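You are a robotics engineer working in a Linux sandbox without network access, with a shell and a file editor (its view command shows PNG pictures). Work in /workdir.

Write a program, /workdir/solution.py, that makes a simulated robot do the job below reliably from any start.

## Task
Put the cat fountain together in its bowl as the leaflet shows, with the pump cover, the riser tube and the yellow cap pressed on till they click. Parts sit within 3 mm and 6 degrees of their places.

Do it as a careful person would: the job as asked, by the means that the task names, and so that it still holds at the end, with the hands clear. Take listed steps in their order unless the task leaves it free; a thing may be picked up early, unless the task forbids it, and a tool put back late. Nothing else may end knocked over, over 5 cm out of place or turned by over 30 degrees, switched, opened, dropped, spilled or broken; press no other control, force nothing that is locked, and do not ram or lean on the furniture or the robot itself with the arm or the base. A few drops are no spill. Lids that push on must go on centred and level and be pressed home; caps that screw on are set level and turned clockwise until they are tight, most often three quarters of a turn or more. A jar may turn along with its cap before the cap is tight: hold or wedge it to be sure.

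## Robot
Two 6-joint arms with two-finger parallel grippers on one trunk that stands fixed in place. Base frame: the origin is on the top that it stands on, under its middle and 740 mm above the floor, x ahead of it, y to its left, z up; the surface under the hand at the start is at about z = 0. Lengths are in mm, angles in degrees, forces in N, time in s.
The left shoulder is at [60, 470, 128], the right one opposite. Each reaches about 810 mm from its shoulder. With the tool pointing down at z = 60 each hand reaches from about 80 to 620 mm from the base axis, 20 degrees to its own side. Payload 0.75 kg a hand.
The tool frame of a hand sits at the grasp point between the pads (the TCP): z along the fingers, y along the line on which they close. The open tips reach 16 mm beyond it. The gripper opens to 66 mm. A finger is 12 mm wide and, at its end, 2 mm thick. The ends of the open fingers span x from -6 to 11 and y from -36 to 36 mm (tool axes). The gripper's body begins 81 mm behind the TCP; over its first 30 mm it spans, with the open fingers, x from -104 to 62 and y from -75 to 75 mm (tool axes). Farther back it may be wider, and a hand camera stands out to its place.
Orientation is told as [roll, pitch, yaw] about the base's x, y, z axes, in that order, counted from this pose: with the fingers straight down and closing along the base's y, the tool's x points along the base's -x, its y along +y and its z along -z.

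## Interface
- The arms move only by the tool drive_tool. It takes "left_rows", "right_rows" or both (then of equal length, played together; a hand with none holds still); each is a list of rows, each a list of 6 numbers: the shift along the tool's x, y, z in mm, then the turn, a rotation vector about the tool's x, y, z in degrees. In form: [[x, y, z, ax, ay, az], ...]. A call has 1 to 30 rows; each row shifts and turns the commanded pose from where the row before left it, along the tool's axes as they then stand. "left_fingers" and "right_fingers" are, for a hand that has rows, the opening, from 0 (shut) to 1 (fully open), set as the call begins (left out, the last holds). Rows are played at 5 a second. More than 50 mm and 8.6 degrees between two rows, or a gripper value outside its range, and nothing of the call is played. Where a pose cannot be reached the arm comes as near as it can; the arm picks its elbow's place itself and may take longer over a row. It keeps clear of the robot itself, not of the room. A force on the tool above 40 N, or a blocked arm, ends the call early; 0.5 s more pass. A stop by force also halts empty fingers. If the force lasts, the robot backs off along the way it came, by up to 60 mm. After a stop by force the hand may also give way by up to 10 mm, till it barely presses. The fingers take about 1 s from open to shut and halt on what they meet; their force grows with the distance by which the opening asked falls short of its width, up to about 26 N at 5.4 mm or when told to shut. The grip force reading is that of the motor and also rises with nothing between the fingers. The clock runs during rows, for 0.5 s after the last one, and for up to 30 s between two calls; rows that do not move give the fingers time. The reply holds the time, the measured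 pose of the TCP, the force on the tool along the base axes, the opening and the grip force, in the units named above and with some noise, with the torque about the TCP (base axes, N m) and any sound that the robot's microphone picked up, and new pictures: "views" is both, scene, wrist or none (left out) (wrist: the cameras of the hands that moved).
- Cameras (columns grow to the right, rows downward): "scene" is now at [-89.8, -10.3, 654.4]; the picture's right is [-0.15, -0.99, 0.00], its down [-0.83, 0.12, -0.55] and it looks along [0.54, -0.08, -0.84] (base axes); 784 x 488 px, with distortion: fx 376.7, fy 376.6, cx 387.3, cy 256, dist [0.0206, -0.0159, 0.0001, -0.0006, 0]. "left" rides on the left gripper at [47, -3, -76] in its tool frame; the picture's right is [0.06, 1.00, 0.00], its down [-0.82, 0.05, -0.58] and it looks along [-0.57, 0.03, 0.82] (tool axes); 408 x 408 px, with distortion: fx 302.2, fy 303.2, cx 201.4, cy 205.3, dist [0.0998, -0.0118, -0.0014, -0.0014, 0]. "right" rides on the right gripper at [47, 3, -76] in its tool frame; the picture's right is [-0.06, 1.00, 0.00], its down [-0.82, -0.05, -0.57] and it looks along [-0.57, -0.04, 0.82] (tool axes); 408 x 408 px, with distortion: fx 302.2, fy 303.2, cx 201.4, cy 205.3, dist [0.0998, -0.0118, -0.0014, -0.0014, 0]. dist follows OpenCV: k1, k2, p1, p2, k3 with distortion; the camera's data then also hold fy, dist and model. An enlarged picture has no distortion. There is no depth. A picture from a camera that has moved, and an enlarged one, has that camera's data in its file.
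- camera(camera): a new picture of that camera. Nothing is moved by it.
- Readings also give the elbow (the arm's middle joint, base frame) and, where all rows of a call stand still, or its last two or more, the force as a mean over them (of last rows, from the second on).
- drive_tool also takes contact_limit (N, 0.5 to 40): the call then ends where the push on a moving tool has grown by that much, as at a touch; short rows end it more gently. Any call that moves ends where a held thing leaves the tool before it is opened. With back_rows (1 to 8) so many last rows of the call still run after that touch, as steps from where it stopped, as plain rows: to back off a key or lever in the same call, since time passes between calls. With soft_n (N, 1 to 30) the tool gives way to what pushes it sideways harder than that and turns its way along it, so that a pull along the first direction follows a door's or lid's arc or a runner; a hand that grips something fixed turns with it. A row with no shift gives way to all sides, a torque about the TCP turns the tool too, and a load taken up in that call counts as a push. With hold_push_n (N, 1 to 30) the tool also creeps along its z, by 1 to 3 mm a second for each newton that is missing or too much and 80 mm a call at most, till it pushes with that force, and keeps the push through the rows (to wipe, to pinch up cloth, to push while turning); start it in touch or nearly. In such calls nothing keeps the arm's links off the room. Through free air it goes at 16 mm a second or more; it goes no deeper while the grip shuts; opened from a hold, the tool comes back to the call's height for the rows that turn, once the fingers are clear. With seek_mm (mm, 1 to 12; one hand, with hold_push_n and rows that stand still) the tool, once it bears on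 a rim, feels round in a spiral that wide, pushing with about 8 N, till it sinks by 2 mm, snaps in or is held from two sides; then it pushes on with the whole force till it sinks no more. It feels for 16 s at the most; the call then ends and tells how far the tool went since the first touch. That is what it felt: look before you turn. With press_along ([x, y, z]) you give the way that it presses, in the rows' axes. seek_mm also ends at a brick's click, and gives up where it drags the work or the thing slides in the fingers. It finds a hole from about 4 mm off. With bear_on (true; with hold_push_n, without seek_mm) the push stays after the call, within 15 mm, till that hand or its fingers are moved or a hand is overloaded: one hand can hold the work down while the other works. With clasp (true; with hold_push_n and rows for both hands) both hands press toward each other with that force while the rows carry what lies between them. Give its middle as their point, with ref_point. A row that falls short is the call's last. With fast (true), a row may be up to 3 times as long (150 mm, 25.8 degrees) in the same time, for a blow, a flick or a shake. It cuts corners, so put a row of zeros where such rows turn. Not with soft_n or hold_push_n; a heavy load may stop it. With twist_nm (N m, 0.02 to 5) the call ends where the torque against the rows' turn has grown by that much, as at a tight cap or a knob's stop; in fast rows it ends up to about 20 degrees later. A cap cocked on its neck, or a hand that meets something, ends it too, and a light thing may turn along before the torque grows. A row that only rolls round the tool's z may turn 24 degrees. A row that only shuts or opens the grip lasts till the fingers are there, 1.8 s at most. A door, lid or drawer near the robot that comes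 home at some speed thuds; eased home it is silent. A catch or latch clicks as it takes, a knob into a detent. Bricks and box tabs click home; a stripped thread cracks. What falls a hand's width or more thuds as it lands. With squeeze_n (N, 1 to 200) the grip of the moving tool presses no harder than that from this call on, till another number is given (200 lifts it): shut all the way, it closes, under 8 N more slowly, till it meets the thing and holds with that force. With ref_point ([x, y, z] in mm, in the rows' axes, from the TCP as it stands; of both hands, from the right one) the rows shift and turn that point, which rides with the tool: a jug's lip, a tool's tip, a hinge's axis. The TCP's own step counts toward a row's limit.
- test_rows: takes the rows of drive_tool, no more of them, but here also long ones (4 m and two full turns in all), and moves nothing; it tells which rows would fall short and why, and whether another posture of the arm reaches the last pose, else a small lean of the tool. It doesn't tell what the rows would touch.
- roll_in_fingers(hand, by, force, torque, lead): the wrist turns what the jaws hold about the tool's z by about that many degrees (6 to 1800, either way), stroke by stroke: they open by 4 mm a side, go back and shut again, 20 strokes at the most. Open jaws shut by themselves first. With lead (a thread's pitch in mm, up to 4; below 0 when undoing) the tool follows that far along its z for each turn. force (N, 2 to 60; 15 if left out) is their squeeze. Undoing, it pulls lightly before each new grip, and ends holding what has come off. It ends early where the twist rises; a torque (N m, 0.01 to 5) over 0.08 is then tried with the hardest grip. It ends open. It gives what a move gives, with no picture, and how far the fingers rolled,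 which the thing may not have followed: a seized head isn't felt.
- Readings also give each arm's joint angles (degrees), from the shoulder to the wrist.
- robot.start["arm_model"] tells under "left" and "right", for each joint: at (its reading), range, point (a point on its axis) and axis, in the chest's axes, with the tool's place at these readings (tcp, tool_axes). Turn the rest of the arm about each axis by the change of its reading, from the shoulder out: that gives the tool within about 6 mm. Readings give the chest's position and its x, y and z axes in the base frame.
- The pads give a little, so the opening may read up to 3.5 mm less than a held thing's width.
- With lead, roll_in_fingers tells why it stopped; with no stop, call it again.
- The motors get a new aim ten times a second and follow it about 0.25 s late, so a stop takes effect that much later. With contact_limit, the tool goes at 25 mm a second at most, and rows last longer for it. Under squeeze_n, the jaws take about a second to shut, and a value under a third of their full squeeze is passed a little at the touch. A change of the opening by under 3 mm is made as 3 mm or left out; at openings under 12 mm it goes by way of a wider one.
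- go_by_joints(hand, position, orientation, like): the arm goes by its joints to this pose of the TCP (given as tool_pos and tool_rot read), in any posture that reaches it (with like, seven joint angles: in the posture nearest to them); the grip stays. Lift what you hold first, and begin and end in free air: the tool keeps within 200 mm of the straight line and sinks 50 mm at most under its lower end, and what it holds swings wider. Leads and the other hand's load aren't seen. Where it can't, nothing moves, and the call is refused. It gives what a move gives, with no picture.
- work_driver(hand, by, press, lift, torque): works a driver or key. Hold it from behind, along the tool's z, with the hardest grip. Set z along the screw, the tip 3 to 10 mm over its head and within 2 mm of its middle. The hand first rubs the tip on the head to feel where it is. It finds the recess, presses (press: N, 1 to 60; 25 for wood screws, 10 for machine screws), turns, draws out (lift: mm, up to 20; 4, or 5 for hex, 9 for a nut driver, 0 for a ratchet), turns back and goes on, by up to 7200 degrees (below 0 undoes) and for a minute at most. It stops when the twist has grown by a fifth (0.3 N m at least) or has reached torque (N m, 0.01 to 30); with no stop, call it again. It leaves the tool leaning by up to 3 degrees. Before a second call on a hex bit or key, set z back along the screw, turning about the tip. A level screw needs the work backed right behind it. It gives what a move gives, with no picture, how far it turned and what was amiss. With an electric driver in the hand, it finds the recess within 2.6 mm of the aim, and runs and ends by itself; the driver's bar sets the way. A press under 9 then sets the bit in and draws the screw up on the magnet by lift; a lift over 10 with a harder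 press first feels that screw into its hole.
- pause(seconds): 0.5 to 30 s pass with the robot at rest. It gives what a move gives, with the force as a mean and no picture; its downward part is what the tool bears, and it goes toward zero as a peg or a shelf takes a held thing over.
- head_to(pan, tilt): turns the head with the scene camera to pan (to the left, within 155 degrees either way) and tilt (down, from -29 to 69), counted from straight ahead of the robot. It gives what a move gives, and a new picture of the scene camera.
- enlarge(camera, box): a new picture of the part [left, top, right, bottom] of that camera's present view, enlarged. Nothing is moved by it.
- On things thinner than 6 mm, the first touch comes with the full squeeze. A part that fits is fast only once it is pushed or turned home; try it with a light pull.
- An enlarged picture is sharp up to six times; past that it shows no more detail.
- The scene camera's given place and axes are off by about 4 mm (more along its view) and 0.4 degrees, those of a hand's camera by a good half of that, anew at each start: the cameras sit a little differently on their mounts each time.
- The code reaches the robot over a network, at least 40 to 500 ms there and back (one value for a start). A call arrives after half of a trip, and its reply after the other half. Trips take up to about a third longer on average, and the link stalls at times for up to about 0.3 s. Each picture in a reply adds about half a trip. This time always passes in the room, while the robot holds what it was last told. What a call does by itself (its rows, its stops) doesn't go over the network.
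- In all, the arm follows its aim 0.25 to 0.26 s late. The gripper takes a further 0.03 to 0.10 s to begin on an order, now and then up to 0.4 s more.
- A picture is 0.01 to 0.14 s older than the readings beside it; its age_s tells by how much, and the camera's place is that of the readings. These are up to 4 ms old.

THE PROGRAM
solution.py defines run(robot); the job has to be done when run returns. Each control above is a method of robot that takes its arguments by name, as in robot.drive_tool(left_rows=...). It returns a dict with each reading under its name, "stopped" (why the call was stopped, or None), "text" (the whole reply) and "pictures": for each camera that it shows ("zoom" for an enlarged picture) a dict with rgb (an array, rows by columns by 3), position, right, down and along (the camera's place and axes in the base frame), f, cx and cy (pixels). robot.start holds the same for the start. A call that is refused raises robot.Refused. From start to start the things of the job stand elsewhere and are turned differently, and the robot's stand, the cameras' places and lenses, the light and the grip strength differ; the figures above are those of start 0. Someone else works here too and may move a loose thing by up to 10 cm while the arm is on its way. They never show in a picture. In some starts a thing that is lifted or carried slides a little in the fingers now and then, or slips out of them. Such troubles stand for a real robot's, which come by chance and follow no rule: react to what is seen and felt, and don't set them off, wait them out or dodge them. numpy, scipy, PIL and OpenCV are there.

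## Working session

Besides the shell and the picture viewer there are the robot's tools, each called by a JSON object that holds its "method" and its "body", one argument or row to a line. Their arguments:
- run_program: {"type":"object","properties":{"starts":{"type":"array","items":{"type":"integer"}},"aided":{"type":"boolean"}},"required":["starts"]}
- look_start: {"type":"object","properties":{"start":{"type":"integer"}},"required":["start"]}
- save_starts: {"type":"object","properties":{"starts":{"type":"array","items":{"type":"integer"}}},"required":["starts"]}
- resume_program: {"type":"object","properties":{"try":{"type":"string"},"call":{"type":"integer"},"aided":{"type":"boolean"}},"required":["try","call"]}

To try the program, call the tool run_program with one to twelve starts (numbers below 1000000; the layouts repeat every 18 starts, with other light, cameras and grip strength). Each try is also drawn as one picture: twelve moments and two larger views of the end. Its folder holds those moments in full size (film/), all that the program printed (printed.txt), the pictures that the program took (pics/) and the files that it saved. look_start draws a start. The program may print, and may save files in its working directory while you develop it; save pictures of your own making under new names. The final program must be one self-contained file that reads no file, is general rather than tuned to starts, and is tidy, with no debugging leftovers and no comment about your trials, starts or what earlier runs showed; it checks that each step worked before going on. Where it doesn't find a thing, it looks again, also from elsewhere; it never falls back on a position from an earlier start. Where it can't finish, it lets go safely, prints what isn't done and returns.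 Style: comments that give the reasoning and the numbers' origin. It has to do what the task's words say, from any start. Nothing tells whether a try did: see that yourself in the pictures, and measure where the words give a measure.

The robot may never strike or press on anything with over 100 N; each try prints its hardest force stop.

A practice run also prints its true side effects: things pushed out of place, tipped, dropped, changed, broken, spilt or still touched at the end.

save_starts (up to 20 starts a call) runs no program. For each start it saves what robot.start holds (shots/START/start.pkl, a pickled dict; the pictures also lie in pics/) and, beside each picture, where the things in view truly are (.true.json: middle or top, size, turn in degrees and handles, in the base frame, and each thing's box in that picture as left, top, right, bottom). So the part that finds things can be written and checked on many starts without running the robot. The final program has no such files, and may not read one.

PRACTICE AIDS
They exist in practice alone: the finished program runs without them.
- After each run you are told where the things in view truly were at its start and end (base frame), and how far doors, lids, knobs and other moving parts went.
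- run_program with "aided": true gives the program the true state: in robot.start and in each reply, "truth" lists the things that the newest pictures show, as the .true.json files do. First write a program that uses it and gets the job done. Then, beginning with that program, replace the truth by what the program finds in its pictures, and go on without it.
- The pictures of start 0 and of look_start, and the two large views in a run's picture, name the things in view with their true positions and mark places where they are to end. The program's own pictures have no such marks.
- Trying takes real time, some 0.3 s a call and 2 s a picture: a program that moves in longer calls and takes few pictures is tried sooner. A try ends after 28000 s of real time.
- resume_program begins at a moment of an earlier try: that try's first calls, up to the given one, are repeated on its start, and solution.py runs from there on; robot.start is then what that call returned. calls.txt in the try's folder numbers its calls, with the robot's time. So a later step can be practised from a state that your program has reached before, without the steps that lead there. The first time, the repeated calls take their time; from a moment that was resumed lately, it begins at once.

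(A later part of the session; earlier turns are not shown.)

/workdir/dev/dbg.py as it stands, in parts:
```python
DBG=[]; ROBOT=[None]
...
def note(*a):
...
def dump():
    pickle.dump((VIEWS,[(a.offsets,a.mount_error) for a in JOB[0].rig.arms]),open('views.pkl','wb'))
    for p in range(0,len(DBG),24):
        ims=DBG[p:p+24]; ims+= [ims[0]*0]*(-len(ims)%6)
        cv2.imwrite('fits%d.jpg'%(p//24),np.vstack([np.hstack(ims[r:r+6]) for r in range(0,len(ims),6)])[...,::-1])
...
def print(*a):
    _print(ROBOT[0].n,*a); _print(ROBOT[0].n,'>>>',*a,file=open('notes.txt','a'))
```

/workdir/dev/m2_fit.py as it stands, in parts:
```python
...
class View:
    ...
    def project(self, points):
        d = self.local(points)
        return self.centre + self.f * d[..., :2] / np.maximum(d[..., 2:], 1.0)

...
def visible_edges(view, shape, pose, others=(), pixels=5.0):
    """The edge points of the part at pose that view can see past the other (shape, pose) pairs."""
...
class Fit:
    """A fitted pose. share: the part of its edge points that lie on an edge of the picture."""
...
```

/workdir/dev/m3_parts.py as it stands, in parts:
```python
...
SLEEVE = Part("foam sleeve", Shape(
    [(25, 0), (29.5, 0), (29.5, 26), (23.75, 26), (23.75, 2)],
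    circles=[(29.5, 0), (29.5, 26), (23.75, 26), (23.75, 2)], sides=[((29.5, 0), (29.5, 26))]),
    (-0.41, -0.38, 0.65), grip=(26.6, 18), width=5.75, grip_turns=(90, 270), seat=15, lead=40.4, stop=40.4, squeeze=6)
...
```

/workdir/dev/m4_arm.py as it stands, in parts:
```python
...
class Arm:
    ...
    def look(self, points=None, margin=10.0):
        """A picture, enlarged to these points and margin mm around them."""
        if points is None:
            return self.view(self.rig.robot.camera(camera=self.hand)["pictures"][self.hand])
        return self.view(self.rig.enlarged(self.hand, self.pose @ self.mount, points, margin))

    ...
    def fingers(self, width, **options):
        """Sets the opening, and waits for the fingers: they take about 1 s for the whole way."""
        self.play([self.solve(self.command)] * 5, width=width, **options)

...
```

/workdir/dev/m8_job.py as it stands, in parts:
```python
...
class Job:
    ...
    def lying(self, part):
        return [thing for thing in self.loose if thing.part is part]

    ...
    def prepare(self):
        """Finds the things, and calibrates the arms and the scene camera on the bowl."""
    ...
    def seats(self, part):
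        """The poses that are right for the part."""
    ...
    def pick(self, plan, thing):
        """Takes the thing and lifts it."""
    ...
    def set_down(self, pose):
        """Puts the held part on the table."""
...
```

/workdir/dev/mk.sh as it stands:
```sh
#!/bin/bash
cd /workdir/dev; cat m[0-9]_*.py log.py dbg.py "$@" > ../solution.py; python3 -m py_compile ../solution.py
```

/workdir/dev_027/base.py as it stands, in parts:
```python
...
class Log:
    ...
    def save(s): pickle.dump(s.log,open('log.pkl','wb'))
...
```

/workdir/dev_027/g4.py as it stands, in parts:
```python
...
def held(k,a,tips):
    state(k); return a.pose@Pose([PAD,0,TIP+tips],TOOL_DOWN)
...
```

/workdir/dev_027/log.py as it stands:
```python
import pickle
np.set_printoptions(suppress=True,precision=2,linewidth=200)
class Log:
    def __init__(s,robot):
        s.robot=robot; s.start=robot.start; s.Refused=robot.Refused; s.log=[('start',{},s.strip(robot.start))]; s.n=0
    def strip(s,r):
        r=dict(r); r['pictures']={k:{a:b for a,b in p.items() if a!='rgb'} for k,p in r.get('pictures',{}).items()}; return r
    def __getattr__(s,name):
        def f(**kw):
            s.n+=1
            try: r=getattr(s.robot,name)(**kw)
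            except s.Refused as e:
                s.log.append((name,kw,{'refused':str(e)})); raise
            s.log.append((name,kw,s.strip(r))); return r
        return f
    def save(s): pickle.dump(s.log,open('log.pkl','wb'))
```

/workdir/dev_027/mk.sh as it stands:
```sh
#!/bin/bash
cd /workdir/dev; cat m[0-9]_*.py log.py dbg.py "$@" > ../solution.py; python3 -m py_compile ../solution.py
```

{"method": "run_program", "body": {
  "starts": [44,49,50,51,48,52]
}}

```text
start 44: the program ran to its end; ended at 1148 s after 743 calls; force stops 0; side effects: none; picture: runs/029_start44/film.png
truly, at the start (base frame, mm): fountain bowl middle [377.0, 8.0, 36.0], turned -94.0 degrees; fountain pump middle [209.0, -82.0, 11.0], turned -168.0 degrees; impeller middle [141.0, 215.0, 11.0], turned 10.0 degrees; foam sleeve middle [99.0, 112.0, 13.0], turned -96.0 degrees; filter carrier middle [409.0, 215.0, 11.0], turned -5.0 degrees; filter cartridge middle [188.0, -214.0, 10.0], turned 7.0 degrees; filter cartridge middle [367.0, 370.0, 10.0], turned 9.0 degrees; drinking dish middle [598.0, -354.0, 11.0], turned 90.0 degrees; fountain flower middle [139.0, -335.0, 9.0], turned -140.0 degrees; pump cover middle [377.0, -359.0, 12.0], turned 105.0 degrees; riser tube middle [269.0, 238.0, 50.0], turned -106.0 degrees; bubbler cap middle [204.0, 472.0, 8.0], turned -130.0 degrees; drying holder middle [262.0, 213.0, 14.0], turned -106.0 degrees; leaflet middle [645.0, -4.0, 133.0], turned -95.0 degrees
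truly, at the end (base frame, mm): fountain bowl middle [377.0, 8.0, 36.0], turned -94.0 degrees; filter carrier middle [376.0, 8.0, 55.0], turned -62.0 degrees; drinking dish middle [376.0, 9.0, 77.0], turned 149.0 degrees; fountain flower middle [376.0, 9.0, 97.0], turned -152.0 degrees; pump cover middle [377.0, 8.0, 38.0], turned 154.0 degrees; bubbler cap middle [377.0, 8.0, 116.0], turned -26.0 degrees; drying holder middle [262.0, 214.0, 14.0], turned -105.0 degrees
45 Trouble: the pump is not where it was
198 Trouble: the foam sleeve does not sit in the fingers
238 Trouble: the foam sleeve does not sit in the fingers
279 Trouble: the foam sleeve does not sit in the fingers
319 Trouble: the foam sleeve does not sit in the fingers
359 Trouble: the foam sleeve does not sit in the fingers
743 The fountain is put together.

start 49: the program ran to its end; ended at 951 s after 614 calls; force stops 0; side effects: none; picture: runs/029_start49/film.png
truly, at the start (base frame, mm): fountain bowl middle [329.0, -148.0, 36.0], turned -95.0 degrees; fountain pump middle [427.0, -596.0, 11.0], turned 115.0 degrees; impeller middle [90.0, 212.0, 11.0], turned 124.0 degrees; foam sleeve middle [168.0, -126.0, 13.0], turned 44.0 degrees; filter carrier middle [349.0, 58.0, 11.0], turned -77.0 degrees; filter cartridge middle [236.0, -580.0, 10.0], turned 44.0 degrees; filter cartridge middle [318.0, 237.0, 10.0], turned -3.0 degrees; drinking dish middle [396.0, -382.0, 11.0], turned 8.0 degrees; fountain flower middle [176.0, -251.0, 9.0], turned -170.0 degrees; pump cover middle [90.0, -257.0, 12.0], turned 133.0 degrees; riser tube middle [147.0, 140.0, 50.0], turned -58.0 degrees; bubbler cap middle [461.0, 261.0, 8.0], turned 28.0 degrees; drying holder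 middle [161.0, 118.0, 14.0], turned -58.0 degrees; leaflet middle [610.0, -223.0, 133.0], turned -89.0 degrees
truly, at the end (base frame, mm): fountain bowl middle [329.0, -148.0, 36.0], turned -95.0 degrees; fountain pump middle [329.0, -148.0, 19.0], turned 175.0 degrees; filter carrier middle [329.0, -148.0, 55.0], turned -90.0 degrees; drinking dish middle [329.0, -148.0, 77.0], turned 60.0 degrees; fountain flower middle [329.0, -148.0, 97.0], turned -178.0 degrees; bubbler cap middle [329.0, -148.0, 116.0], turned -48.0 degrees; leaflet middle [610.0, -223.0, 133.0], turned -89.0 degrees; drying holder middle [159.0, 117.0, 14.0], turned -56.0 degrees
233 Trouble: the foam sleeve does not sit in the fingers
614 The fountain is put together.

start 50: the program ran to its end; ended at 715 s after 458 calls; force stops 0; side effects: none; picture: runs/029_start50/film.png
truly, at the start (base frame, mm): fountain bowl middle [401.0, -11.0, 36.0], turned -94.0 degrees; fountain pump middle [48.0, -280.0, 11.0], turned -65.0 degrees; impeller middle [506.0, 370.0, 11.0], turned 163.0 degrees; foam sleeve middle [251.0, -46.0, 13.0], turned 179.0 degrees; filter carrier middle [390.0, 178.0, 11.0], turned -88.0 degrees; filter cartridge middle [526.0, -402.0, 10.0], turned -40.0 degrees; filter cartridge middle [358.0, 420.0, 10.0], turned 69.0 degrees; drinking dish middle [415.0, -205.0, 11.0], turned -90.0 degrees; fountain flower middle [247.0, -233.0, 9.0], turned -176.0 degrees; pump cover middle [295.0, -394.0, 12.0], turned -162.0 degrees; riser tube middle [209.0, 192.0, 50.0], turned -61.0 degrees; bubbler cap middle [112.0, 248.0, 8.0], turned 158.0 degrees; drying holder middle [222.0, 169.0, 14.0], turned -61.0 degrees; leaflet middle [619.0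, 109.0, 133.0], turned -88.0 degrees
truly, at the end (base frame, mm): fountain bowl middle [401.0, -11.0, 36.0], turned -94.0 degrees; fountain pump middle [401.0, -12.0, 19.0], turned -94.0 degrees; foam sleeve middle [139.0, -343.0, 13.0], turned 125.0 degrees; filter carrier middle [390.0, 178.0, 11.0], turned -88.0 degrees; filter cartridge middle [526.0, -402.0, 10.0], turned -40.0 degrees; filter cartridge middle [358.0, 420.0, 10.0], turned 69.0 degrees; drinking dish middle [415.0, -205.0, 11.0], turned -90.0 degrees; fountain flower middle [247.0, -233.0, 9.0], turned -176.0 degrees; pump cover middle [401.0, -12.0, 38.0], turned -117.0 degrees; riser tube middle [209.0, 192.0, 50.0], turned -61.0 degrees; bubbler cap middle [112.0, 248.0, 8.0], turned 158.0 degrees; drying holder middle [222.0, 169.0, 14.0], turned -61.0 degrees
205 Trouble: the foam sleeve does not sit in the fingers
242 Trouble: the foam sleeve does not sit in the fingers
281 Trouble: the foam sleeve does not sit in the fingers
322 Trouble: the foam sleeve does not sit in the fingers
363 Trouble: the foam sleeve does not sit in the fingers
405 Trouble: the foam sleeve does not sit in the fingers
448 Trouble: the foam sleeve does not sit in the fingers
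458 Not fitted: foam sleeve, riser tube, filter carrier, filter cartridge, filter cartridge, drinking dish, flower, yellow cap

start 51: the program ran to its end; ended at 806 s after 482 calls; force stops 0; side effects: none; picture: runs/029_start51/film.png
truly, at the start (base frame, mm): fountain bowl middle [322.0, -150.0, 36.0], turned -92.0 degrees; fountain pump middle [161.0, -191.0, 11.0], turned -173.0 degrees; impeller middle [420.0, 278.0, 11.0], turned 88.0 degrees; foam sleeve middle [151.0, 241.0, 13.0], turned -47.0 degrees; filter carrier middle [383.0, 83.0, 11.0], turned -1.0 degrees; filter cartridge middle [272.0, -617.0, 10.0], turned 131.0 degrees; filter cartridge middle [290.0, 250.0, 10.0], turned 5.0 degrees; drinking dish middle [348.0, -405.0, 11.0], turned -80.0 degrees; fountain flower middle [95.0, -337.0, 9.0], turned -165.0 degrees; pump cover middle [191.0, -491.0, 12.0], turned -90.0 degrees; riser tube middle [184.0, 65.0, 50.0], turned -96.0 degrees; bubbler cap middle [249.0, -29.0, 8.0], turned 36.0 degrees; drying holder middle [181.0, 40.0, 14.0], turned -96.0 degrees; leaflet middle [611.0, -111.0, 133.0], turned -97.0 degrees
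truly, at the end (base frame, mm): fountain bowl middle [322.0, -150.0, 36.0], turned -92.0 degrees; fountain pump middle [322.0, -151.0, 19.0], turned 156.0 degrees; foam sleeve middle [325.0, -149.0, 44.0], turned -54.0 degrees; filter carrier middle [383.0, 83.0, 11.0], turned -1.0 degrees; filter cartridge middle [272.0, -617.0, 10.0], turned 131.0 degrees; filter cartridge middle [290.0, 250.0, 10.0], turned 5.0 degrees; drinking dish middle [348.0, -405.0, 11.0], turned -80.0 degrees; fountain flower middle [95.0, -337.0, 9.0], turned -165.0 degrees; pump cover middle [322.0, -151.0, 38.0], turned -46.0 degrees; riser tube middle [184.0, 65.0, 50.0], turned -96.0 degrees; bubbler cap middle [249.0, -29.0, 8.0], turned 36.0 degrees
174 Trouble: the foam sleeve is not where it was
222 Trouble: the foam sleeve does not sit in the fingers
263 Trouble: the foam sleeve does not sit in the fingers
306 Trouble: the foam sleeve does not sit in the fingers
383 Trouble: the foam sleeve does not sit in the fingers
440 Trouble: the foam sleeve is not to be seen in its place
477 Trouble: the fingers missed the foam sleeve
482 Not fitted: foam sleeve, riser tube, filter carrier, filter cartridge, filter cartridge, drinking dish, flower, yellow cap

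start 48: the program ran to its end; ended at 641 s after 439 calls; force stops 0; side effects: none; picture: runs/029_start48/film.png
truly, at the start (base frame, mm): fountain bowl middle [317.0, -102.0, 36.0], turned -95.0 degrees; fountain pump middle [135.0, -214.0, 11.0], turned -88.0 degrees; impeller middle [264.0, 29.0, 11.0], turned 131.0 degrees; foam sleeve middle [18.0, 231.0, 13.0], turned -132.0 degrees; filter carrier middle [430.0, 88.0, 11.0], turned -90.0 degrees; filter cartridge middle [452.0, -561.0, 10.0], turned -75.0 degrees; filter cartridge middle [332.0, 292.0, 10.0], turned -96.0 degrees; drinking dish middle [397.0, -333.0, 11.0], turned 3.0 degrees; fountain flower middle [206.0, -366.0, 9.0], turned -65.0 degrees; pump cover middle [279.0, -551.0, 12.0], turned 47.0 degrees; riser tube middle [127.0, 173.0, 50.0], turned -63.0 degrees; bubbler cap middle [282.0, 405.0, 8.0], turned 102.0 degrees; drying holder middle [139.0, 150.0, 14.0], turned -63.0 degrees; leaflet middle [660.0, -206.0, 133.0], turned -84.0 degrees
truly, at the end (base frame, mm): fountain bowl middle [317.0, -102.0, 36.0], turned -95.0 degrees; fountain pump middle [317.0, -103.0, 19.0], turned -104.0 degrees; foam sleeve middle [140.0, 342.0, 13.0], turned -95.0 degrees; filter carrier middle [430.0, 88.0, 11.0], turned -90.0 degrees; filter cartridge middle [452.0, -561.0, 10.0], turned -75.0 degrees; filter cartridge middle [332.0, 292.0, 10.0], turned -96.0 degrees; drinking dish middle [397.0, -333.0, 11.0], turned 3.0 degrees; fountain flower middle [206.0, -366.0, 9.0], turned -65.0 degrees; pump cover middle [317.0, -103.0, 38.0], turned 122.0 degrees; riser tube middle [127.0, 173.0, 50.0], turned -63.0 degrees; bubbler cap middle [282.0, 405.0, 8.0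], turned 102.0 degrees; drying holder middle [139.0, 150.0, 14.0], turned -63.0 degrees
164 Trouble: the foam sleeve does not sit in the fingers
208 Trouble: the foam sleeve does not sit in the fingers
253 Trouble: the foam sleeve does not sit in the fingers
297 Trouble: the foam sleeve does not sit in the fingers
341 Trouble: the foam sleeve does not sit in the fingers
385 Trouble: the foam sleeve does not sit in the fingers
429 Trouble: the foam sleeve does not sit in the fingers
439 Not fitted: foam sleeve, riser tube, filter carrier, filter cartridge, filter cartridge, drinking dish, flower, yellow cap

start 52: the program ran to its end; ended at 675 s after 416 calls; force stops 0; side effects: none; picture: runs/029_start52/film.png
truly, at the start (base frame, mm): fountain bowl middle [360.0, -100.0, 36.0], turned -90.0 degrees; fountain pump middle [201.0, -100.0, 11.0], turned 65.0 degrees; impeller middle [492.0, -103.0, 11.0], turned 59.0 degrees; foam sleeve middle [98.0, 70.0, 13.0], turned 74.0 degrees; filter carrier middle [404.0, 114.0, 11.0], turned -86.0 degrees; filter cartridge middle [515.0, -556.0, 10.0], turned 96.0 degrees; filter cartridge middle [421.0, 343.0, 10.0], turned -105.0 degrees; drinking dish middle [361.0, -323.0, 11.0], turned -83.0 degrees; fountain flower middle [355.0, -495.0, 9.0], turned -27.0 degrees; pump cover middle [151.0, -229.0, 12.0], turned 139.0 degrees; riser tube middle [264.0, 174.0, 50.0], turned -92.0 degrees; bubbler cap middle [217.0, -20.0, 8.0], turned -111.0 degrees; drying holder middle [263.0, 148.0, 14.0], turned -92.0 degrees; leaflet middle [656.0, -173.0, 133.0], turned -84.0 degrees
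truly, at the end (base frame, mm): fountain bowl middle [360.0, -100.0, 36.0], turned -90.0 degrees; fountain pump middle [360.0, -100.0, 19.0], turned 35.0 degrees; foam sleeve middle [159.0, -338.0, 13.0], turned 31.0 degrees; filter carrier middle [404.0, 114.0, 11.0], turned -86.0 degrees; filter cartridge middle [515.0, -556.0, 10.0], turned 96.0 degrees; filter cartridge middle [421.0, 343.0, 10.0], turned -105.0 degrees; drinking dish middle [361.0, -323.0, 11.0], turned -83.0 degrees; fountain flower middle [355.0, -495.0, 9.0], turned -27.0 degrees; pump cover middle [360.0, -100.0, 38.0], turned 109.0 degrees; riser tube middle [264.0, 174.0, 50.0], turned -92.0 degrees; bubbler cap middle [217.0, -20.0, 8.0], turned -111.0 degrees; drying holder middle [263.0, 148.0, 14.0], turned -92.0 degrees
175 Trouble: the foam sleeve does not sit in the fingers
213 Trouble: the foam sleeve does not sit in the fingers
245 Trouble: the foam sleeve is not where it was
283 Trouble: the foam sleeve does not sit in the fingers
322 Trouble: the foam sleeve does not sit in the fingers
368 Trouble: the foam sleeve does not sit in the fingers
406 Trouble: the foam sleeve does not sit in the fingers
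416 Not fitted: foam sleeve, riser tube, filter carrier, filter cartridge, filter cartridge, drinking dish, flower, yellow cap
```

```bash
cd /workdir/dev; for s in 44 50 48; do echo == $s; grep -v -E 'confirm|leaflet' ../runs/029_start$s/notes.txt | grep -n -E 'sleeve|grip' | head -24; done; cat f.py
```

```text
== 44
16:80 grip [-0.4 0.1 -0.6] 45.0 46
29:118 grip [ 0.1 -0.4 -0.4] 19.8 21
42:157 grip [ 0.6 -0.1 -0.1] 45.0 46
52:180 PLAN foam sleeve left 5 0
56:189 pick foam sleeve 0.92/347 d[-1.8 -5.6 2.2 -0.2 0. 0. ]
57:192 pick foam sleeve 0.90/327 d[-0.5 -0. 0.1 -0.2 0. -0. ]
58:196 grip [ 0.4 -0.9 0.8] 5.0 5.75
59:198 hold foam sleeve 0.23/240 d[-0.9 0.9 -1.5 -0.2 -0.2 -0. ]
60:198 >>> Trouble: the foam sleeve does not sit in the fingers
61:202 hold foam sleeve 0.24/242 d[-0.8 1.5 0.2 -0.7 -1. 0. ]
64:219 PLAN foam sleeve left 5 0
68:229 pick foam sleeve 0.94/367 d[ 1.4 0.1 1. -0.2 0.1 0. ]
69:232 pick foam sleeve 0.89/335 d[-0.3 -0.1 0.1 -0.2 0.1 0. ]
70:236 grip [-0.3 -1.1 0.2] 4.6 5.75
71:238 hold foam sleeve 0.20/230 d[-0.1 2.8 -0.1 -0.2 0.2 0. ]
72:238 >>> Trouble: the foam sleeve does not sit in the fingers
73:243 hold foam sleeve 0.21/231 d[ 0.2 1.2 -4.7 0.9 -1. 0. ]
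76:261 PLAN foam sleeve left 5 0
80:270 pick foam sleeve 0.92/366 d[-1.2 1.8 0.7 0. -0.1 -0. ]
81:273 pick foam sleeve 0.90/327 d[-0.3 -0.1 -0.1 0. -0. 0. ]
82:277 grip [1.2 0. 0.1] 5.4 5.75
83:279 hold foam sleeve 0.26/243 d[-1. 1. -6.9 0.7 2.6 0. ]
84:279 >>> Trouble: the foam sleeve does not sit in the fingers
85:284 hold foam sleeve 0.21/242 d[-1.8 1.1 -2.7 0.3 0.4 -0. ]
== 50
9:52 grip [-0. -0.1 0.3] 44.8 46
19:90 grip [-0.5 0.8 -1.5] 19.8 21
28:119 grip [0.5 0.2 0.2] 19.8 21
41:151 grip [ 0.1 -0.4 -0.2] 45.1 46
55:188 PLAN foam sleeve right 7 10
59:197 pick foam sleeve 0.91/353 d[-0.3 2.2 0. 0.1 -0. -0. ]
60:199 pick foam sleeve 0.89/340 d[-0.4 -0.1 -0. 0.1 0. -0. ]
61:203 grip [0.3 1.1 0.2] 4.5 5.75
62:205 hold foam sleeve 0.19/245 d[-1.3 -1.2 -1.4 0.2 -0.5 -0. ]
63:205 >>> Trouble: the foam sleeve does not sit in the fingers
64:209 hold foam sleeve 0.19/245 d[-1.5 -1.2 -0.8 0.3 -0.2 0. ]
67:225 PLAN foam sleeve right 6 10
71:234 pick foam sleeve 0.89/376 d[ 2.1 -1.2 0.1 0.2 0.1 -0. ]
72:236 pick foam sleeve 0.86/343 d[-0.2 -0.1 0.2 0.2 0.1 0. ]
73:240 grip [-0.5 -0.8 -0.4] 4.8 5.75
74:242 hold foam sleeve 0.20/230 d[-0.4 -1.8 -5.6 0.3 1.1 -0. ]
75:242 >>> Trouble: the foam sleeve does not sit in the fingers
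76:247 hold foam sleeve 0.17/231 d[ 0. -1.9 -5.4 0.1 0.8 -0. ]
79:264 PLAN foam sleeve right 7 10
83:272 pick foam sleeve 0.90/335 d[-2.5 -3.2 -0.3 0.1 -0.1 -0. ]
84:275 pick foam sleeve 0.85/339 d[ 0. 0.3 0.3 0.1 0. -0. ]
85:279 grip [ 1.1 -0.2 -0.4] 4.8 5.75
86:281 hold foam sleeve 0.19/239 d[-0.9 -0.8 -3.9 -0.7 0.3 -0. ]
87:281 >>> Trouble: the foam sleeve does not sit in the fingers
== 48
9:49 grip [-0.6 0.4 0.4] 43.7 46
22:81 grip [-0.7 -1.9 -0.8] 19.9 21
35:119 grip [-0. 0.4 -1. ] 44.8 46
45:152 RELAY foam sleeve 21 12.115777404344987
46:155 pick foam sleeve 0.94/361 d[-0.5 -1.7 6.7 -0. -0.1 0. ]
47:157 pick foam sleeve 0.93/331 d[ 0.2 0. 0.2 -0. -0.1 0. ]
48:162 grip [ 0.4 -0.2 -0.7] 4.8 5.75
49:164 hold foam sleeve 0.29/229 d[ 0.5 -1.9 -15.8 -11.2 1.9 -0.1]
50:164 >>> Trouble: the foam sleeve does not sit in the fingers
51:168 hold foam sleeve 0.35/233 d[ 2.6 -1. -18.2 -8.9 -5.6 -0.3]
54:196 RELAY foam sleeve 20 12.12331310386213
55:199 pick foam sleeve 0.93/374 d[-2.8 0.4 0.5 0. -0.1 -0. ]
56:202 pick foam sleeve 0.90/337 d[-0.1 -0. 0.3 0. -0.1 0. ]
57:206 grip [-0.1 0.3 -0.7] 4.5 5.75
58:208 hold foam sleeve 0.22/216 d[ 0.6 2.5 -2.5 -0. 0.4 0. ]
59:208 >>> Trouble: the foam sleeve does not sit in the fingers
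60:213 hold foam sleeve 0.32/243 d[ 0.4 2.3 0.6 -13.7 -5.6 -0.3]
63:240 RELAY foam sleeve 21 12.146742289831755
64:243 pick foam sleeve 0.94/343 d[ 2.7 -9.5 0.8 0. -0.1 0. ]
65:246 pick foam sleeve 0.90/332 d[ 0.1 0.2 -0.2 0. -0.1 0. ]
66:251 grip [-0.4 -0.6 -0.8] 4.2 5.75
67:253 hold foam sleeve 0.22/213 d[ 0.9 0.6 -5.3 1.8 -1.2 0. ]
68:253 >>> Trouble: the foam sleeve does not sit in the fingers
69:258 hold foam sleeve 0.17/214 d[ 0.7 1.3 -2.7 0.1 -0.9 -0. ]
import sys,glob,cv2,numpy as np,re
# f.py RUN_start call call ...: fit overlays of those calls
ims=[]
for arg in sys.argv[1:]:
    r,calls=arg.split(':'); d='/workdir/runs/'+r; T=[]
    for f in sorted(glob.glob(d+'/fits*.jpg'),key=lambda f:int(f.split('fits')[-1][:-4])):
        im=cv2.imread(f); T+=[im[a:a+300,b:b+300] for a in range(0,im.shape[0],300) for b in range(0,im.shape[1],300)]
    N=[int(l.split()[0]) for l in open(d+'/notes.txt') if re.search(r' \d\.\d\d/\d+ ',l)]
    ims+=[T[k] for c in calls.split(',') for k,n in enumerate(N) if n==int(c)]
k=min(4,len(ims)); ims+=[ims[0]*0]*(-len(ims)%k)
cv2.imwrite('/workdir/pics/a.png',np.vstack([np.hstack(ims[r:r+k]) for r in range(0,len(ims),k)]))
```

```bash
cd /workdir/dev; python3 f.py 029_start44:192,198,202,238,279 029_start50:205,242 029_start48:164,168,208 029_start49:233; grep -E 'sleeve' ../runs/029_start49/notes.txt | grep -v confirm; grep -E 'sleeve' ../runs/029_start44/notes.txt | grep -v confirm | tail -8
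```

```text
216 PLAN foam sleeve right 0 0
225 pick foam sleeve 0.91/356 d[-1. -0.9 2.8 0.2 -0.1 0. ]
227 pick foam sleeve 0.90/327 d[-0.3 -0.1 0.3 0.2 -0. -0. ]
233 hold foam sleeve 0.23/238 d[-0.6 0.4 1. 0.5 0. 0. ]
233 >>> Trouble: the foam sleeve does not sit in the fingers
237 hold foam sleeve 0.23/237 d[-0.3 0.7 -0.3 0.3 0.2 0. ]
254 PLAN foam sleeve right 0 0
262 pick foam sleeve 0.92/354 d[ 2.6 1.5 0.1 0.1 -0. -0. ]
265 pick foam sleeve 0.90/327 d[-0.2 0. 0.1 0.1 -0. -0. ]
271 hold foam sleeve 0.33/177 d[ 2. 3.7 -1.1 12.4 -5.2 -0.1]
278 hold foam sleeve 0.35/167 d[ 0.5 0.2 1.7 -0.1 -1. -0. ]
287 inspect foam sleeve 0.90/260 d[-0.7 -0.9 -0.4 -0.1 0.4 0. ]
359 >>> Trouble: the foam sleeve does not sit in the fingers
364 hold foam sleeve 0.27/236 d[-0.9 0.5 -7.9 0.5 2.3 0. ]
381 PLAN foam sleeve left 5 0
390 pick foam sleeve 0.93/367 d[ 1.3 1.7 0.7 0.2 -0. -0. ]
393 pick foam sleeve 0.89/333 d[-0. -0.4 -0.1 0.1 0. 0. ]
399 hold foam sleeve 0.34/248 d[ 0.4 -0.2 -8.9 -6.9 -7.4 -0. ]
406 hold foam sleeve 0.33/263 d[ 0. 0.1 0.5 0.4 -0.2 0. ]
417 inspect foam sleeve 0.37/335 d[-0.7 0.1 -1. -0.2 1.4 -0. ]
```

View /workdir/pics/a.png

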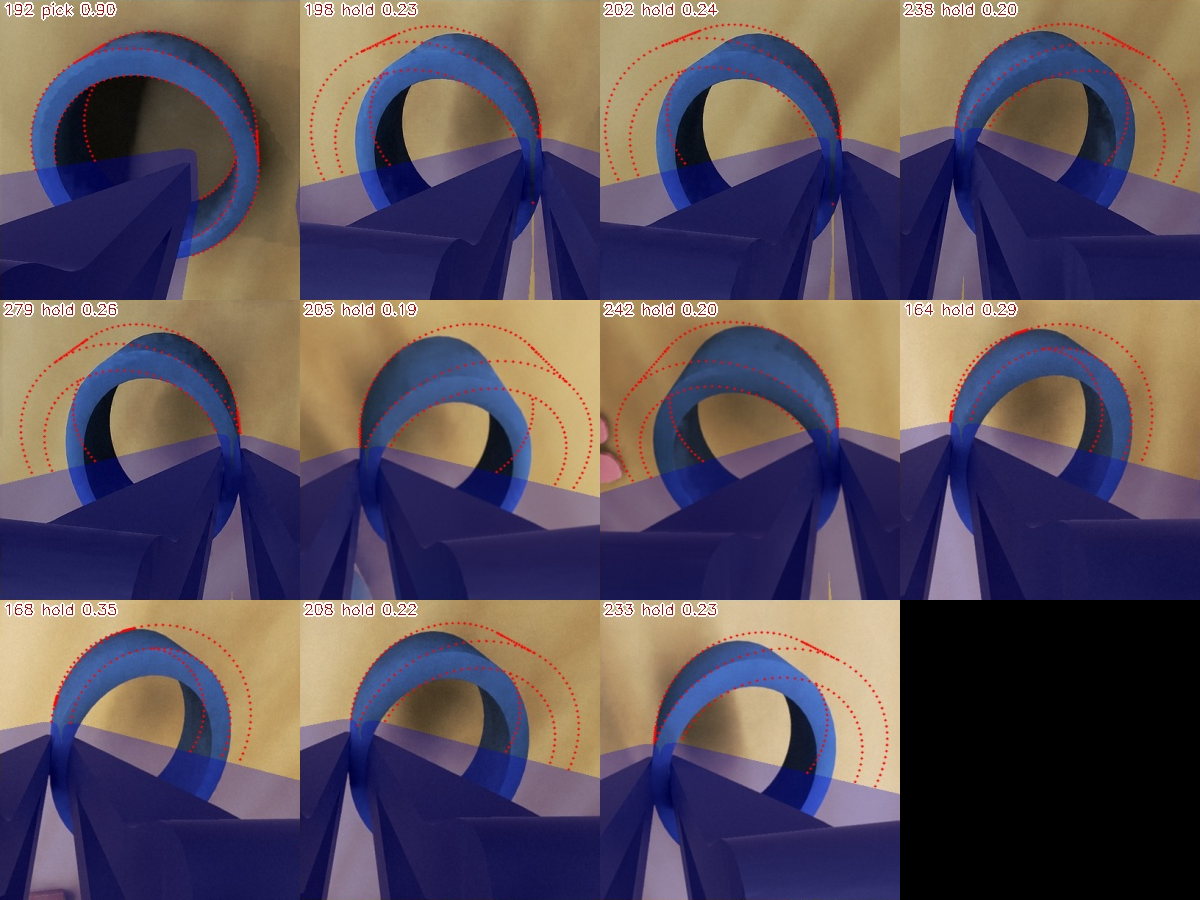

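```bash
cd /workdir/dev; grep -n -A6 'SLEEVE = ' ../dev_027/m3_parts.py; grep -n -i -B2 -A10 'squash' ../dev_027/m*.py | head -80; for r in ../runs/028_start*; do grep -A1 -E 'pick foam' $r/notes.txt | grep grip | tr '\n' ' '; echo; done; grep -E '^[0-9]+ (grip|hold foam|down|lined|inspect foam)' ../runs/029_start49/notes.txt | awk '$1>260 && $1<290';  grep -E '^[0-9]+ (grip|hold foam|down|lined|inspect foam)' ../runs/029_start44/notes.txt | awk '$1>390 && $1<420'
```

```text
88:SLEEVE = Part("foam sleeve", Shape(
89-    [(25, 0), (29.5, 0), (29.5, 26), (23.75, 26), (23.75, 2)],
90-    circles=[(29.5, 0), (29.5, 26), (23.75, 26), (23.75, 2)], sides=[((29.5, 0), (29.5, 26))]),
91-    (-0.41, -0.38, 0.65), grip=(0, 9), width=59, seat=15, lead=40.4, squeeze=1.1)
92-RISER = Part("riser tube", Shape(
93-    [(5.9, 0), (7.3, 0), (7.3, 74), (6.2, 76), (5, 76), (5, 1)],
94-    circles=[(7.3, 0), (7.3, 74), (5, 76)], sides=[((7.3, 0), (7.3, 74))]),
../dev_027/m2_fit.py-131-        self.solid = cv2.erode(solid, np.ones((3, 3), np.uint8))
../dev_027/m2_fit.py-132-
../dev_027/m2_fit.py:133:    def squashed(self, share):
../dev_027/m2_fit.py-134-        """The shape pressed together along y, to this share of its width."""
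../dev_027/m2_fit.py-135-        shape = copy.copy(self)
../dev_027/m2_fit.py-136-        shape.stretch = np.array([1.0, share, 1.0])
../dev_027/m2_fit.py-137-        return shape
../dev_027/m2_fit.py-138-
../dev_027/m2_fit.py-139-    def hides(self, points, eye):
../dev_027/m2_fit.py-140-        """Which points (in the part's frame) the part hides from eye."""
../dev_027/m2_fit.py-141-        way = unit(eye - points)
../dev_027/m2_fit.py-142-        path = points[:, None] + way[:, None] * self.STEPS[None, :, None]
../dev_027/m2_fit.py-143-        r = (np.hypot(path[..., 0], path[..., 1]) * self.CELLS + 0.5).astype(int)
--
../dev_027/m8_job.py-298-        arm, part = self.arm, self.held.part
../dev_027/m8_job.py-299-        pose = arm.pose @ self.held.pose
../dev_027/m8_job.py:300:        shape = part.shape.squashed(min(1.0, (arm.width + 0.5) / part.width)) if part is SLEEVE else part.shape
../dev_027/m8_job.py-301-        tilts = [arm.pose.R[:, 1] * angle for angle in (0, -5, 5, -10, 10, -16, 16)]
../dev_027/m8_job.py-302-        fit = measure(arm, shape, pose, spread_of(2, 3, 2, 2 if part.period else 0.01), 4,
../dev_027/m8_job.py-303-                      [nudges(-UP, (0, 3, 6, -3)), nudges(-UP, (0, 4, 8, 12, -4), yaws_of(part, 8), tilts)])
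../dev_027/m8_job.py-304-        note("hold", part.name, fit, pose)
../dev_027/m8_job.py-305-        if fit.share < 0.3:
../dev_027/m8_job.py-306-            raise Trouble(f"the {part.name} does not sit in the fingers")
../dev_027/m8_job.py-307-        self.held.pose = arm.pose.inv() @ fit.pose
../dev_027/m8_job.py-308-
../dev_027/m8_job.py-309-    def let_go(self):
../dev_027/m8_job.py-310-        """Opens the fingers, only a little at first for the sake of what is beside them, and rises."""
185 grip [-0.4 -0.5 -0.2] 55.4 59 
182 grip [ 0.3 -0.8 -0.6] 52.1 59 207 grip [1.6 2.6 0.7] 58.7 59 
189 grip [-0.3 0.4 -1.1] 56.0 59 
191 grip [ 0.2 -1.1 -1. ] 54.0 59 228 grip [ 1.8 -3.1 11.5] 57.7 59 273 grip [-1. -1.6 -3.8] 50.4 59 

210 grip [-0.5 -0.3 -1.4] 53.4 59 
214 grip [-0.6 0.5 -0.5] 52.1 59 243 grip [ 0.1 0.2 -1.1] 52.5 59 
179 grip [-0.1 -0.5 -2.7] 53.0 59 
186 grip [ 0.6 0.3 -0.4] 50.2 59 214 grip [ 0.2 -0.2 -1.5] 52.9 59 
221 grip [-0.6 -0.1 -0.3] 49.9 59 
188 grip [-0.7 -0.4 0.1] 50.7 59 
178 grip [ 0.4 -0.6 0.1] 57.2 59 207 grip [ 0.5 -0.2 -0.2] 58.3 59 
269 grip [-0.2 -0.5 0.3] 4.6 5.75
271 hold foam sleeve 0.33/177 d[ 2. 3.7 -1.1 12.4 -5.2 -0.1]
278 hold foam sleeve 0.35/167 d[ 0.5 0.2 1.7 -0.1 -1. -0. ]
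281 lined up 0.4 [ 1.7 1. 0.1 0.1 -0.5 0.4]
282 down 15.4 [ 0.9 0.4 15. 0.2 -0. -0.3] [0.1 2.1 0. ]
283 down 10.0 [ 0.7 0.9 10.3 0.2 -0.2 -0.2] [2. 2.1 0.6]
287 inspect foam sleeve 0.90/260 d[-0.7 -0.9 -0.4 -0.1 0.4 0. ]
397 grip [-0. -0. -0.6] 5.3 5.75
399 hold foam sleeve 0.34/248 d[ 0.4 -0.2 -8.9 -6.9 -7.4 -0. ]
406 hold foam sleeve 0.33/263 d[ 0. 0.1 0.5 0.4 -0.2 0. ]
411 lined up 0.4 [-0.1 -0.7 -3.8 0.3 0.4 0.2]
412 down 15.4 [ 0.8 -0.7 17.6 -0.2 -0.3 -0. ] [ 2.3 -3.2 1.6]
413 down 3.1 [ 1.1 -0.6 5.4 -0.4 -0.1 0.1] [ 0.2 -1.5 0. ]
417 inspect foam sleeve 0.37/335 d[-0.7 0.1 -1. -0.2 1.4 -0. ]
```

```bash
cd /workdir/dev; grep -n 'stretch' ../dev_027/m2_fit.py; sed -n 1,12p ../runs/029_start49/calls.txt | cut -c1-200; sed -n 225,234p ../runs/029_start49/calls.txt | cut -c1-200; ls; cat e1[0-9].py | head -60
```

```text
122:        self.stretch = np.ones(3)
136:        shape.stretch = np.array([1.0, share, 1.0])
152:        points, ways, eye = [np.zeros((0, 3))], [np.zeros((0, 3))], eye / self.stretch
174:        return points[seen] * self.stretch, ways[seen] * self.stretch
1 1.4 s go_by_joints
2 3.7 s go_by_joints
3 5.0 s head_to
4 5.3 s enlarge
5 6.9 s enlarge
6 7.6 s enlarge
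7 10.2 s enlarge
8 11.6 s enlarge
9 12.5 s enlarge
10 13.1 s enlarge
11 13.8 s enlarge
12 14.4 s enlarge
225 359.8 s enlarge
226 361.9 s drive_tool
227 361.9 s enlarge
228 364.0 s drive_tool
229 365.0 s drive_tool
230 366.6 s drive_tool
231 369.6 s drive_tool
232 371.6 s drive_tool
233 371.6 s enlarge
234 373.9 s drive_tool
base.py
c1.py
dbg.py
e1.py
e10.py
e11.py
e12.py
e2.py
e20.py
e3.py
e4.py
e5.py
e6.py
e7.py
e8.py
e9.py
f.py
g1.py
g2.py
g3.pkl
g3.py
g3b.pkl
g4.py
g5.py
geo.py
k1.pkl
k1.py
k2.py
k3.py
k4.py
k5.py
k6.py
k7.py
k8.py
k9.py
last.py
lib.py
log.py
m0_geom.py
m2_fit.py
m3_old.txt
m3_parts.py
m4_arm.py
m5_plan.py
m6_cal.py
m7_survey.py
m8_job.py
m8_old.txt
mk.sh
pickfits.py
r1.py
rp.py
s1.py
s2.py
s3.py
sheet.py
slips.py
sub.py
t.py
tplan.py
util.py
vis.py


def run(robot):
    robot=ROBOT[0]=Log(robot); rng=np.random.default_rng(1)
    try:
        rig=Rig(robot); arm=rig.arms[0]
        rig.arms[1].jump(Pose(rig.arms[1].shoulder+[240,0,110],TOOL_DOWN))
        P=np.array([368,-74,150.]); arm.jump(Pose(P,arm.facing(P)))
        def gbj(q):
            command=arm.chain(q)[0]; angles=Rotation.from_matrix(command.R@TOOL_DOWN).as_euler('xyz',degrees=True)
            rig.call('go_by_joints',hand=arm.hand,position=command.p.tolist(),orientation=angles.tolist(),like=np.insert(q,2,0.).tolist()); arm.command=command
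        c0=arm.solve(arm.command)
        for mode in ('one','one+6','fine','gbj','contact'):
            E=[]
            for k in range(14):
                c=c0.copy(); c[1]+=(-1)**k*0.9; a=arm.solve(arm.command)
                if mode=='one': arm.play([c])
                if mode=='one+6': arm.play([c]*7)
                if mode=='fine': arm.play([a+(c-a)*s for s in np.linspace(0,1,21)[1:]])
                if mode=='gbj': gbj(c)
                if mode=='contact': arm.play([c],contact_limit=30)
                E.append(c-arm.aim(arm.q,0.))
            E=np.array(E); print(mode,'std',E[1:].std(0)); print(' q1',E[:,1]); print(' q3',E[:,3]); print(' q4',E[:,4])
    except Trouble as t: print('TROUBLE',t)
    finally: robot.save(); dump()


def tr(rig,arm,name):
    T=rig.robot.camera(camera=arm.hand)['truth']; return [(t['centre'],t['tilt']) for t in T if t['name']==name]
def run(robot):
    robot=ROBOT[0]=Log(robot)
    try:
        job=Job(robot); rig=job.rig
        for a in rig.arms: a.jump(Pose(a.shoulder+[240,0,110],TOOL_DOWN))
        T=true_things(rig.call('head_to',pan=0,tilt=55)['truth'])
        job.built=[t for t in T if t.part is BOWL]; job.loose=[t for t in T if t.part is not BOWL]
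        job.built[0].pose=Pose(calibrate(rig,job.built[0].pose.p+[3,-3,0]))
        part=SLEEVE; thing=[t for t in job.loose if t.part is SLEEVE][0]; pump=[t for t in job.loose if t.part is PUMP][0]
        plan=job.plan(thing,job.seats(SLEEVE,job.built[0]),70); arm=plan.arm
        held=job.pick(plan,thing)
        for d in (60,48,42,36,28,20):
            R=arm.facing(pump.pose.p)@held.R
            seat=Pose(pump.pose.p+R[:,0]*d,R).upright(); seat.p[2]=0
            tool=seat@held.inv()
            job.go(arm,tool.raised(35),held(underside(part.shape)))
            arm.move(tool.raised(23),speed=20); arm.dip(10)
            print(d,(arm.pose@held).minus(seat).round(1),arm.force,arm.width,tr(rig,arm,'foam sleeve'),tr(rig,arm,'fountain pump'))
            arm.move(arm.pose.raised(20),speed=30)
    except Trouble as t: print('END',t)
    finally: robot.save(); dump()
def run(robot):
    robot=ROBOT[0]=Log(robot)
    try:
        rig=Rig(robot)
        for a in rig.arms: a.jump(Pose(a.shoulder+[240,0,110],TOOL_DOWN))
        head=Head(rig)
        found=search(head,[BOWL,CARRIER,DISH,CARTRIDGE,CARTRIDGE,SLEEVE,PUMP,COVER,FLOWER,CAP,RISER,IMPELLER],[])
        pickle.dump([(t.part.name,t.pose.p,t.pose.yaw) for t in found],open('found.pkl','wb'))
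    finally: robot.save(); dump()
```

```bash
cd /workdir/dev; cat > e21.py <<'EOF'
def run(robot):
    robot=ROBOT[0]=Log(robot)
    try:
        job=Job(robot); job.prepare()
        def ch():
            pose=job.arm.pose@job.held.pose
            v=job.arm.look(pose(SLEEVE.shape.corners),12); T=robot.log[-1][2].get('truth',[])
            t=[t for t in T if t['name']=='foam sleeve']
            print(SLEEVE.squeeze,job.arm.width,job.rig.reply[job.arm.hand+'_gripper_force'],pose.p,pose.tilt,[(x['centre'],x.get('size'),x.get('tilt')) for x in t])
            note('hold','x',Fit(pose),pose) if False else None
            im=v.rgb.copy()
            for u in v.project(pose(visible_edges(v,SLEEVE.shape,pose,(),7.)[0])): cv2.circle(im,tuple(np.round(u*16).astype(int)),18,(255,0,0),-1,cv2.LINE_AA,4)
            DBG.append(cv2.resize(im,(300,300),interpolation=cv2.INTER_AREA))
        job.check_hold=ch
        DBG.clear()
        for s in (1,2,3):
            SLEEVE.squeeze=s
            thing=job.lying(SLEEVE)[0]
            plan=job.plan(thing,job.seats(SLEEVE),50)
            job.pick(plan,thing)
            if s==1:
                for s2 in (1.5,2,4,8,1):
                    SLEEVE.squeeze=s2; job.arm.fingers(0,squeeze_n=s2); ch()
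            job.set_down(plan.source)
    except Trouble as t: print('END',t)
    finally: robot.save(); dump()
EOF
./mk.sh e21.py
```

```text
(no output)
```

{"method": "run_program", "body": {
  "starts": [49,50],
  "aided": true
}}

```text
start 49: the program ran to its end; ended at 215 s after 114 calls; force stops 0; side effects: none; picture: runs/030_start49/film.png
truly, at the start (base frame, mm): fountain bowl middle [329.0, -148.0, 36.0], turned -95.0 degrees; fountain pump middle [427.0, -596.0, 11.0], turned 115.0 degrees; impeller middle [90.0, 212.0, 11.0], turned 124.0 degrees; foam sleeve middle [168.0, -126.0, 13.0], turned 44.0 degrees; filter carrier middle [349.0, 58.0, 11.0], turned -77.0 degrees; filter cartridge middle [236.0, -580.0, 10.0], turned 44.0 degrees; filter cartridge middle [318.0, 237.0, 10.0], turned -3.0 degrees; drinking dish middle [396.0, -382.0, 11.0], turned 8.0 degrees; fountain flower middle [176.0, -251.0, 9.0], turned -170.0 degrees; pump cover middle [90.0, -257.0, 12.0], turned 133.0 degrees; riser tube middle [147.0, 140.0, 50.0], turned -58.0 degrees; bubbler cap middle [461.0, 261.0, 8.0], turned 28.0 degrees; drying holder middle [161.0, 118.0, 14.0], turned -58.0 degrees; leaflet middle [610.0, -223.0, 133.0], turned -89.0 degrees
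truly, at the end (base frame, mm): fountain bowl middle [329.0, -148.0, 36.0], turned -95.0 degrees; fountain pump middle [427.0, -596.0, 11.0], turned 115.0 degrees; impeller middle [90.0, 212.0, 11.0], turned 124.0 degrees; foam sleeve middle [167.0, -130.0, 13.0], turned 53.0 degrees; filter carrier middle [349.0, 58.0, 11.0], turned -77.0 degrees; filter cartridge middle [236.0, -580.0, 10.0], turned 44.0 degrees; filter cartridge middle [318.0, 237.0, 10.0], turned -3.0 degrees; drinking dish middle [396.0, -382.0, 11.0], turned 8.0 degrees; fountain flower middle [176.0, -251.0, 9.0], turned -170.0 degrees; pump cover middle [90.0, -257.0, 12.0], turned 133.0 degrees; riser tube middle [147.0, 140.0, 50.0], turned -58.0 degrees; bubbler cap middle [461.0, 261.0, 8.0], turned 28.0 degrees; drying holder middle [161.0, 118.0, 14.0], turned -58.0 degrees; leaflet middle [610.0, -223.0, 133.0], turned -89.0 degrees
50 1 5.3 3.0 [ 166.9  -125.93   25.35] 0.12881795195151816 [([167.0, -129.0, 38.0], [59.0, 59.0, 26.0], 0)]
52 1.5 5.3 2.8 [ 166.9  -125.83   25.35] 0.12867633687154995 [([167.0, -129.0, 38.0], [59.0, 59.0, 26.0], 0)]
54 2 5.3 3.0 [ 166.91 -125.77   25.46] 0.07983338311270258 [([167.0, -129.0, 38.0], [59.0, 59.0, 26.0], 0)]
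56 4 5.3 2.8 [ 166.91 -125.67   25.56] 0.0801435324760604 [([167.0, -129.0, 38.0], [59.0, 59.0, 26.0], 0)]
58 8 5.0 5.9 [ 166.91 -125.47   25.65] 0.08045823539068074 [([167.0, -128.0, 38.0], [59.0, 59.0, 26.0], 0)]
60 1 5.3 3.0 [ 167.02 -125.31   25.76] 0.127856591796641 [([167.0, -128.0, 38.0], [59.0, 59.0, 26.0], 0)]
65 1 5.3 3.2 [ 167.23 -125.56   41.24] 0.03648996428311415 [([167.0, -128.0, 54.0], [59.0, 59.0, 26.0], 0)]
84 2 5.3 3.6 [ 168.79 -126.93   25.89] 0.30471850283187835 [([169.0, -129.0, 38.0], [59.0, 59.0, 26.0], 0)]
89 2 5.3 3.5 [ 167.73 -127.67   39.95] 0.1675774849746676 [([168.0, -129.0, 52.0], [59.0, 59.0, 26.0], 0)]
105 3 5.3 3.7 [ 166.63 -129.37   25.06] 0.13419464262867076 [([167.0, -131.0, 38.0], [59.0, 59.0, 26.0], 0)]
110 3 5.3 3.4 [ 167.13 -128.34   41.48] 0.09900022088971312 [([168.0, -130.0, 54.0], [59.0, 59.0, 26.0], 0)]

start 50: the program ran to its end; ended at 202 s after 106 calls; force stops 0; side effects: none; picture: runs/030_start50/film.png
truly, at the start (base frame, mm): fountain bowl middle [401.0, -11.0, 36.0], turned -94.0 degrees; fountain pump middle [48.0, -280.0, 11.0], turned -65.0 degrees; impeller middle [506.0, 370.0, 11.0], turned 163.0 degrees; foam sleeve middle [251.0, -46.0, 13.0], turned 179.0 degrees; filter carrier middle [390.0, 178.0, 11.0], turned -88.0 degrees; filter cartridge middle [526.0, -402.0, 10.0], turned -40.0 degrees; filter cartridge middle [358.0, 420.0, 10.0], turned 69.0 degrees; drinking dish middle [415.0, -205.0, 11.0], turned -90.0 degrees; fountain flower middle [247.0, -233.0, 9.0], turned -176.0 degrees; pump cover middle [295.0, -394.0, 12.0], turned -162.0 degrees; riser tube middle [209.0, 192.0, 50.0], turned -61.0 degrees; bubbler cap middle [112.0, 248.0, 8.0], turned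 158.0 degrees; drying holder middle [222.0, 169.0, 14.0], turned -61.0 degrees; leaflet middle [619.0, 109.0, 133.0], turned -88.0 degrees
truly, at the end (base frame, mm): fountain bowl middle [401.0, -11.0, 36.0], turned -94.0 degrees; fountain pump middle [48.0, -280.0, 11.0], turned -65.0 degrees; impeller middle [506.0, 370.0, 11.0], turned 163.0 degrees; foam sleeve middle [252.0, -49.0, 13.0], turned -173.0 degrees; filter carrier middle [390.0, 178.0, 11.0], turned -88.0 degrees; filter cartridge middle [526.0, -402.0, 10.0], turned -40.0 degrees; filter cartridge middle [358.0, 420.0, 10.0], turned 69.0 degrees; drinking dish middle [415.0, -205.0, 11.0], turned -90.0 degrees; fountain flower middle [247.0, -233.0, 9.0], turned -176.0 degrees; pump cover middle [295.0, -394.0, 12.0], turned -162.0 degrees; riser tube middle [209.0, 192.0, 50.0], turned -61.0 degrees; bubbler cap middle [112.0, 248.0, 8.0], turned 158.0 degrees; drying holder middle [222.0, 169.0, 14.0], turned -61.0 degrees; leaflet middle [619.0, 109.0, 133.0], turned -88.0 degrees
46 1 4.8 3.1 [250.55 -45.5   25.  ] 0.09998837851085408 [([251.0, -46.0, 38.0], [59.0, 59.0, 26.0], 0)]
48 1.5 4.8 3.2 [250.45 -45.59  25.1 ] 0.0999202256758037 [([251.0, -46.0, 38.0], [59.0, 59.0, 26.0], 0)]
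50 2 4.8 3.1 [250.45 -45.59  25.2 ] 0.09993216903210403 [([250.0, -46.0, 38.0], [59.0, 59.0, 26.0], 0)]
52 4 4.8 2.7 [250.45 -45.59  25.2 ] 0.09993216903210403 [([250.0, -46.0, 38.0], [59.0, 59.0, 26.0], 0)]
54 8 4.2 6.8 [249.96 -45.2   25.39] 0.2393347381440431 [([250.0, -46.0, 38.0], [59.0, 59.0, 26.0], 1)]
56 1 4.5 3.5 [249.95 -45.7   25.4 ] 0.21789420407567905 [([250.0, -46.0, 38.0], [59.0, 59.0, 26.0], 1)]
61 1 4.8 3.2 [251.37 -46.96  39.56] 0.11976928635179267 [([251.0, -48.0, 52.0], [59.0, 59.0, 26.0], 1)]
76 2 4.8 3.1 [251.49 -47.53  24.91] 0.10475737657521902 [([252.0, -48.0, 38.0], [59.0, 59.0, 26.0], 0)]
81 2 4.8 3.3 [250.96 -48.03  40.1 ] 0.10965230650490414 [([251.0, -49.0, 53.0], [59.0, 59.0, 26.0], 0)]
97 3 4.8 3.3 [252.23 -46.57  23.18] 0.09977700815884412 [([252.0, -48.0, 36.0], [59.0, 59.0, 26.0], 0)]
102 3 4.8 3.8 [251.15 -48.47  39.39] 0.10802139813665922 [([251.0, -50.0, 52.0], [59.0, 59.0, 26.0], 0)]
```

```bash
cd /workdir; python3 -c "
import cv2,numpy as np
a=[cv2.imread('runs/030_start%d/fits0.jpg'%s) for s in (49,50)]
im=np.vstack(a); print(im.shape); cv2.imwrite('pics/a.png',cv2.resize(im,None,fx=.75,fy=.75,interpolation=cv2.INTER_AREA))"
```

```text
(1800, 1800, 3)
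```

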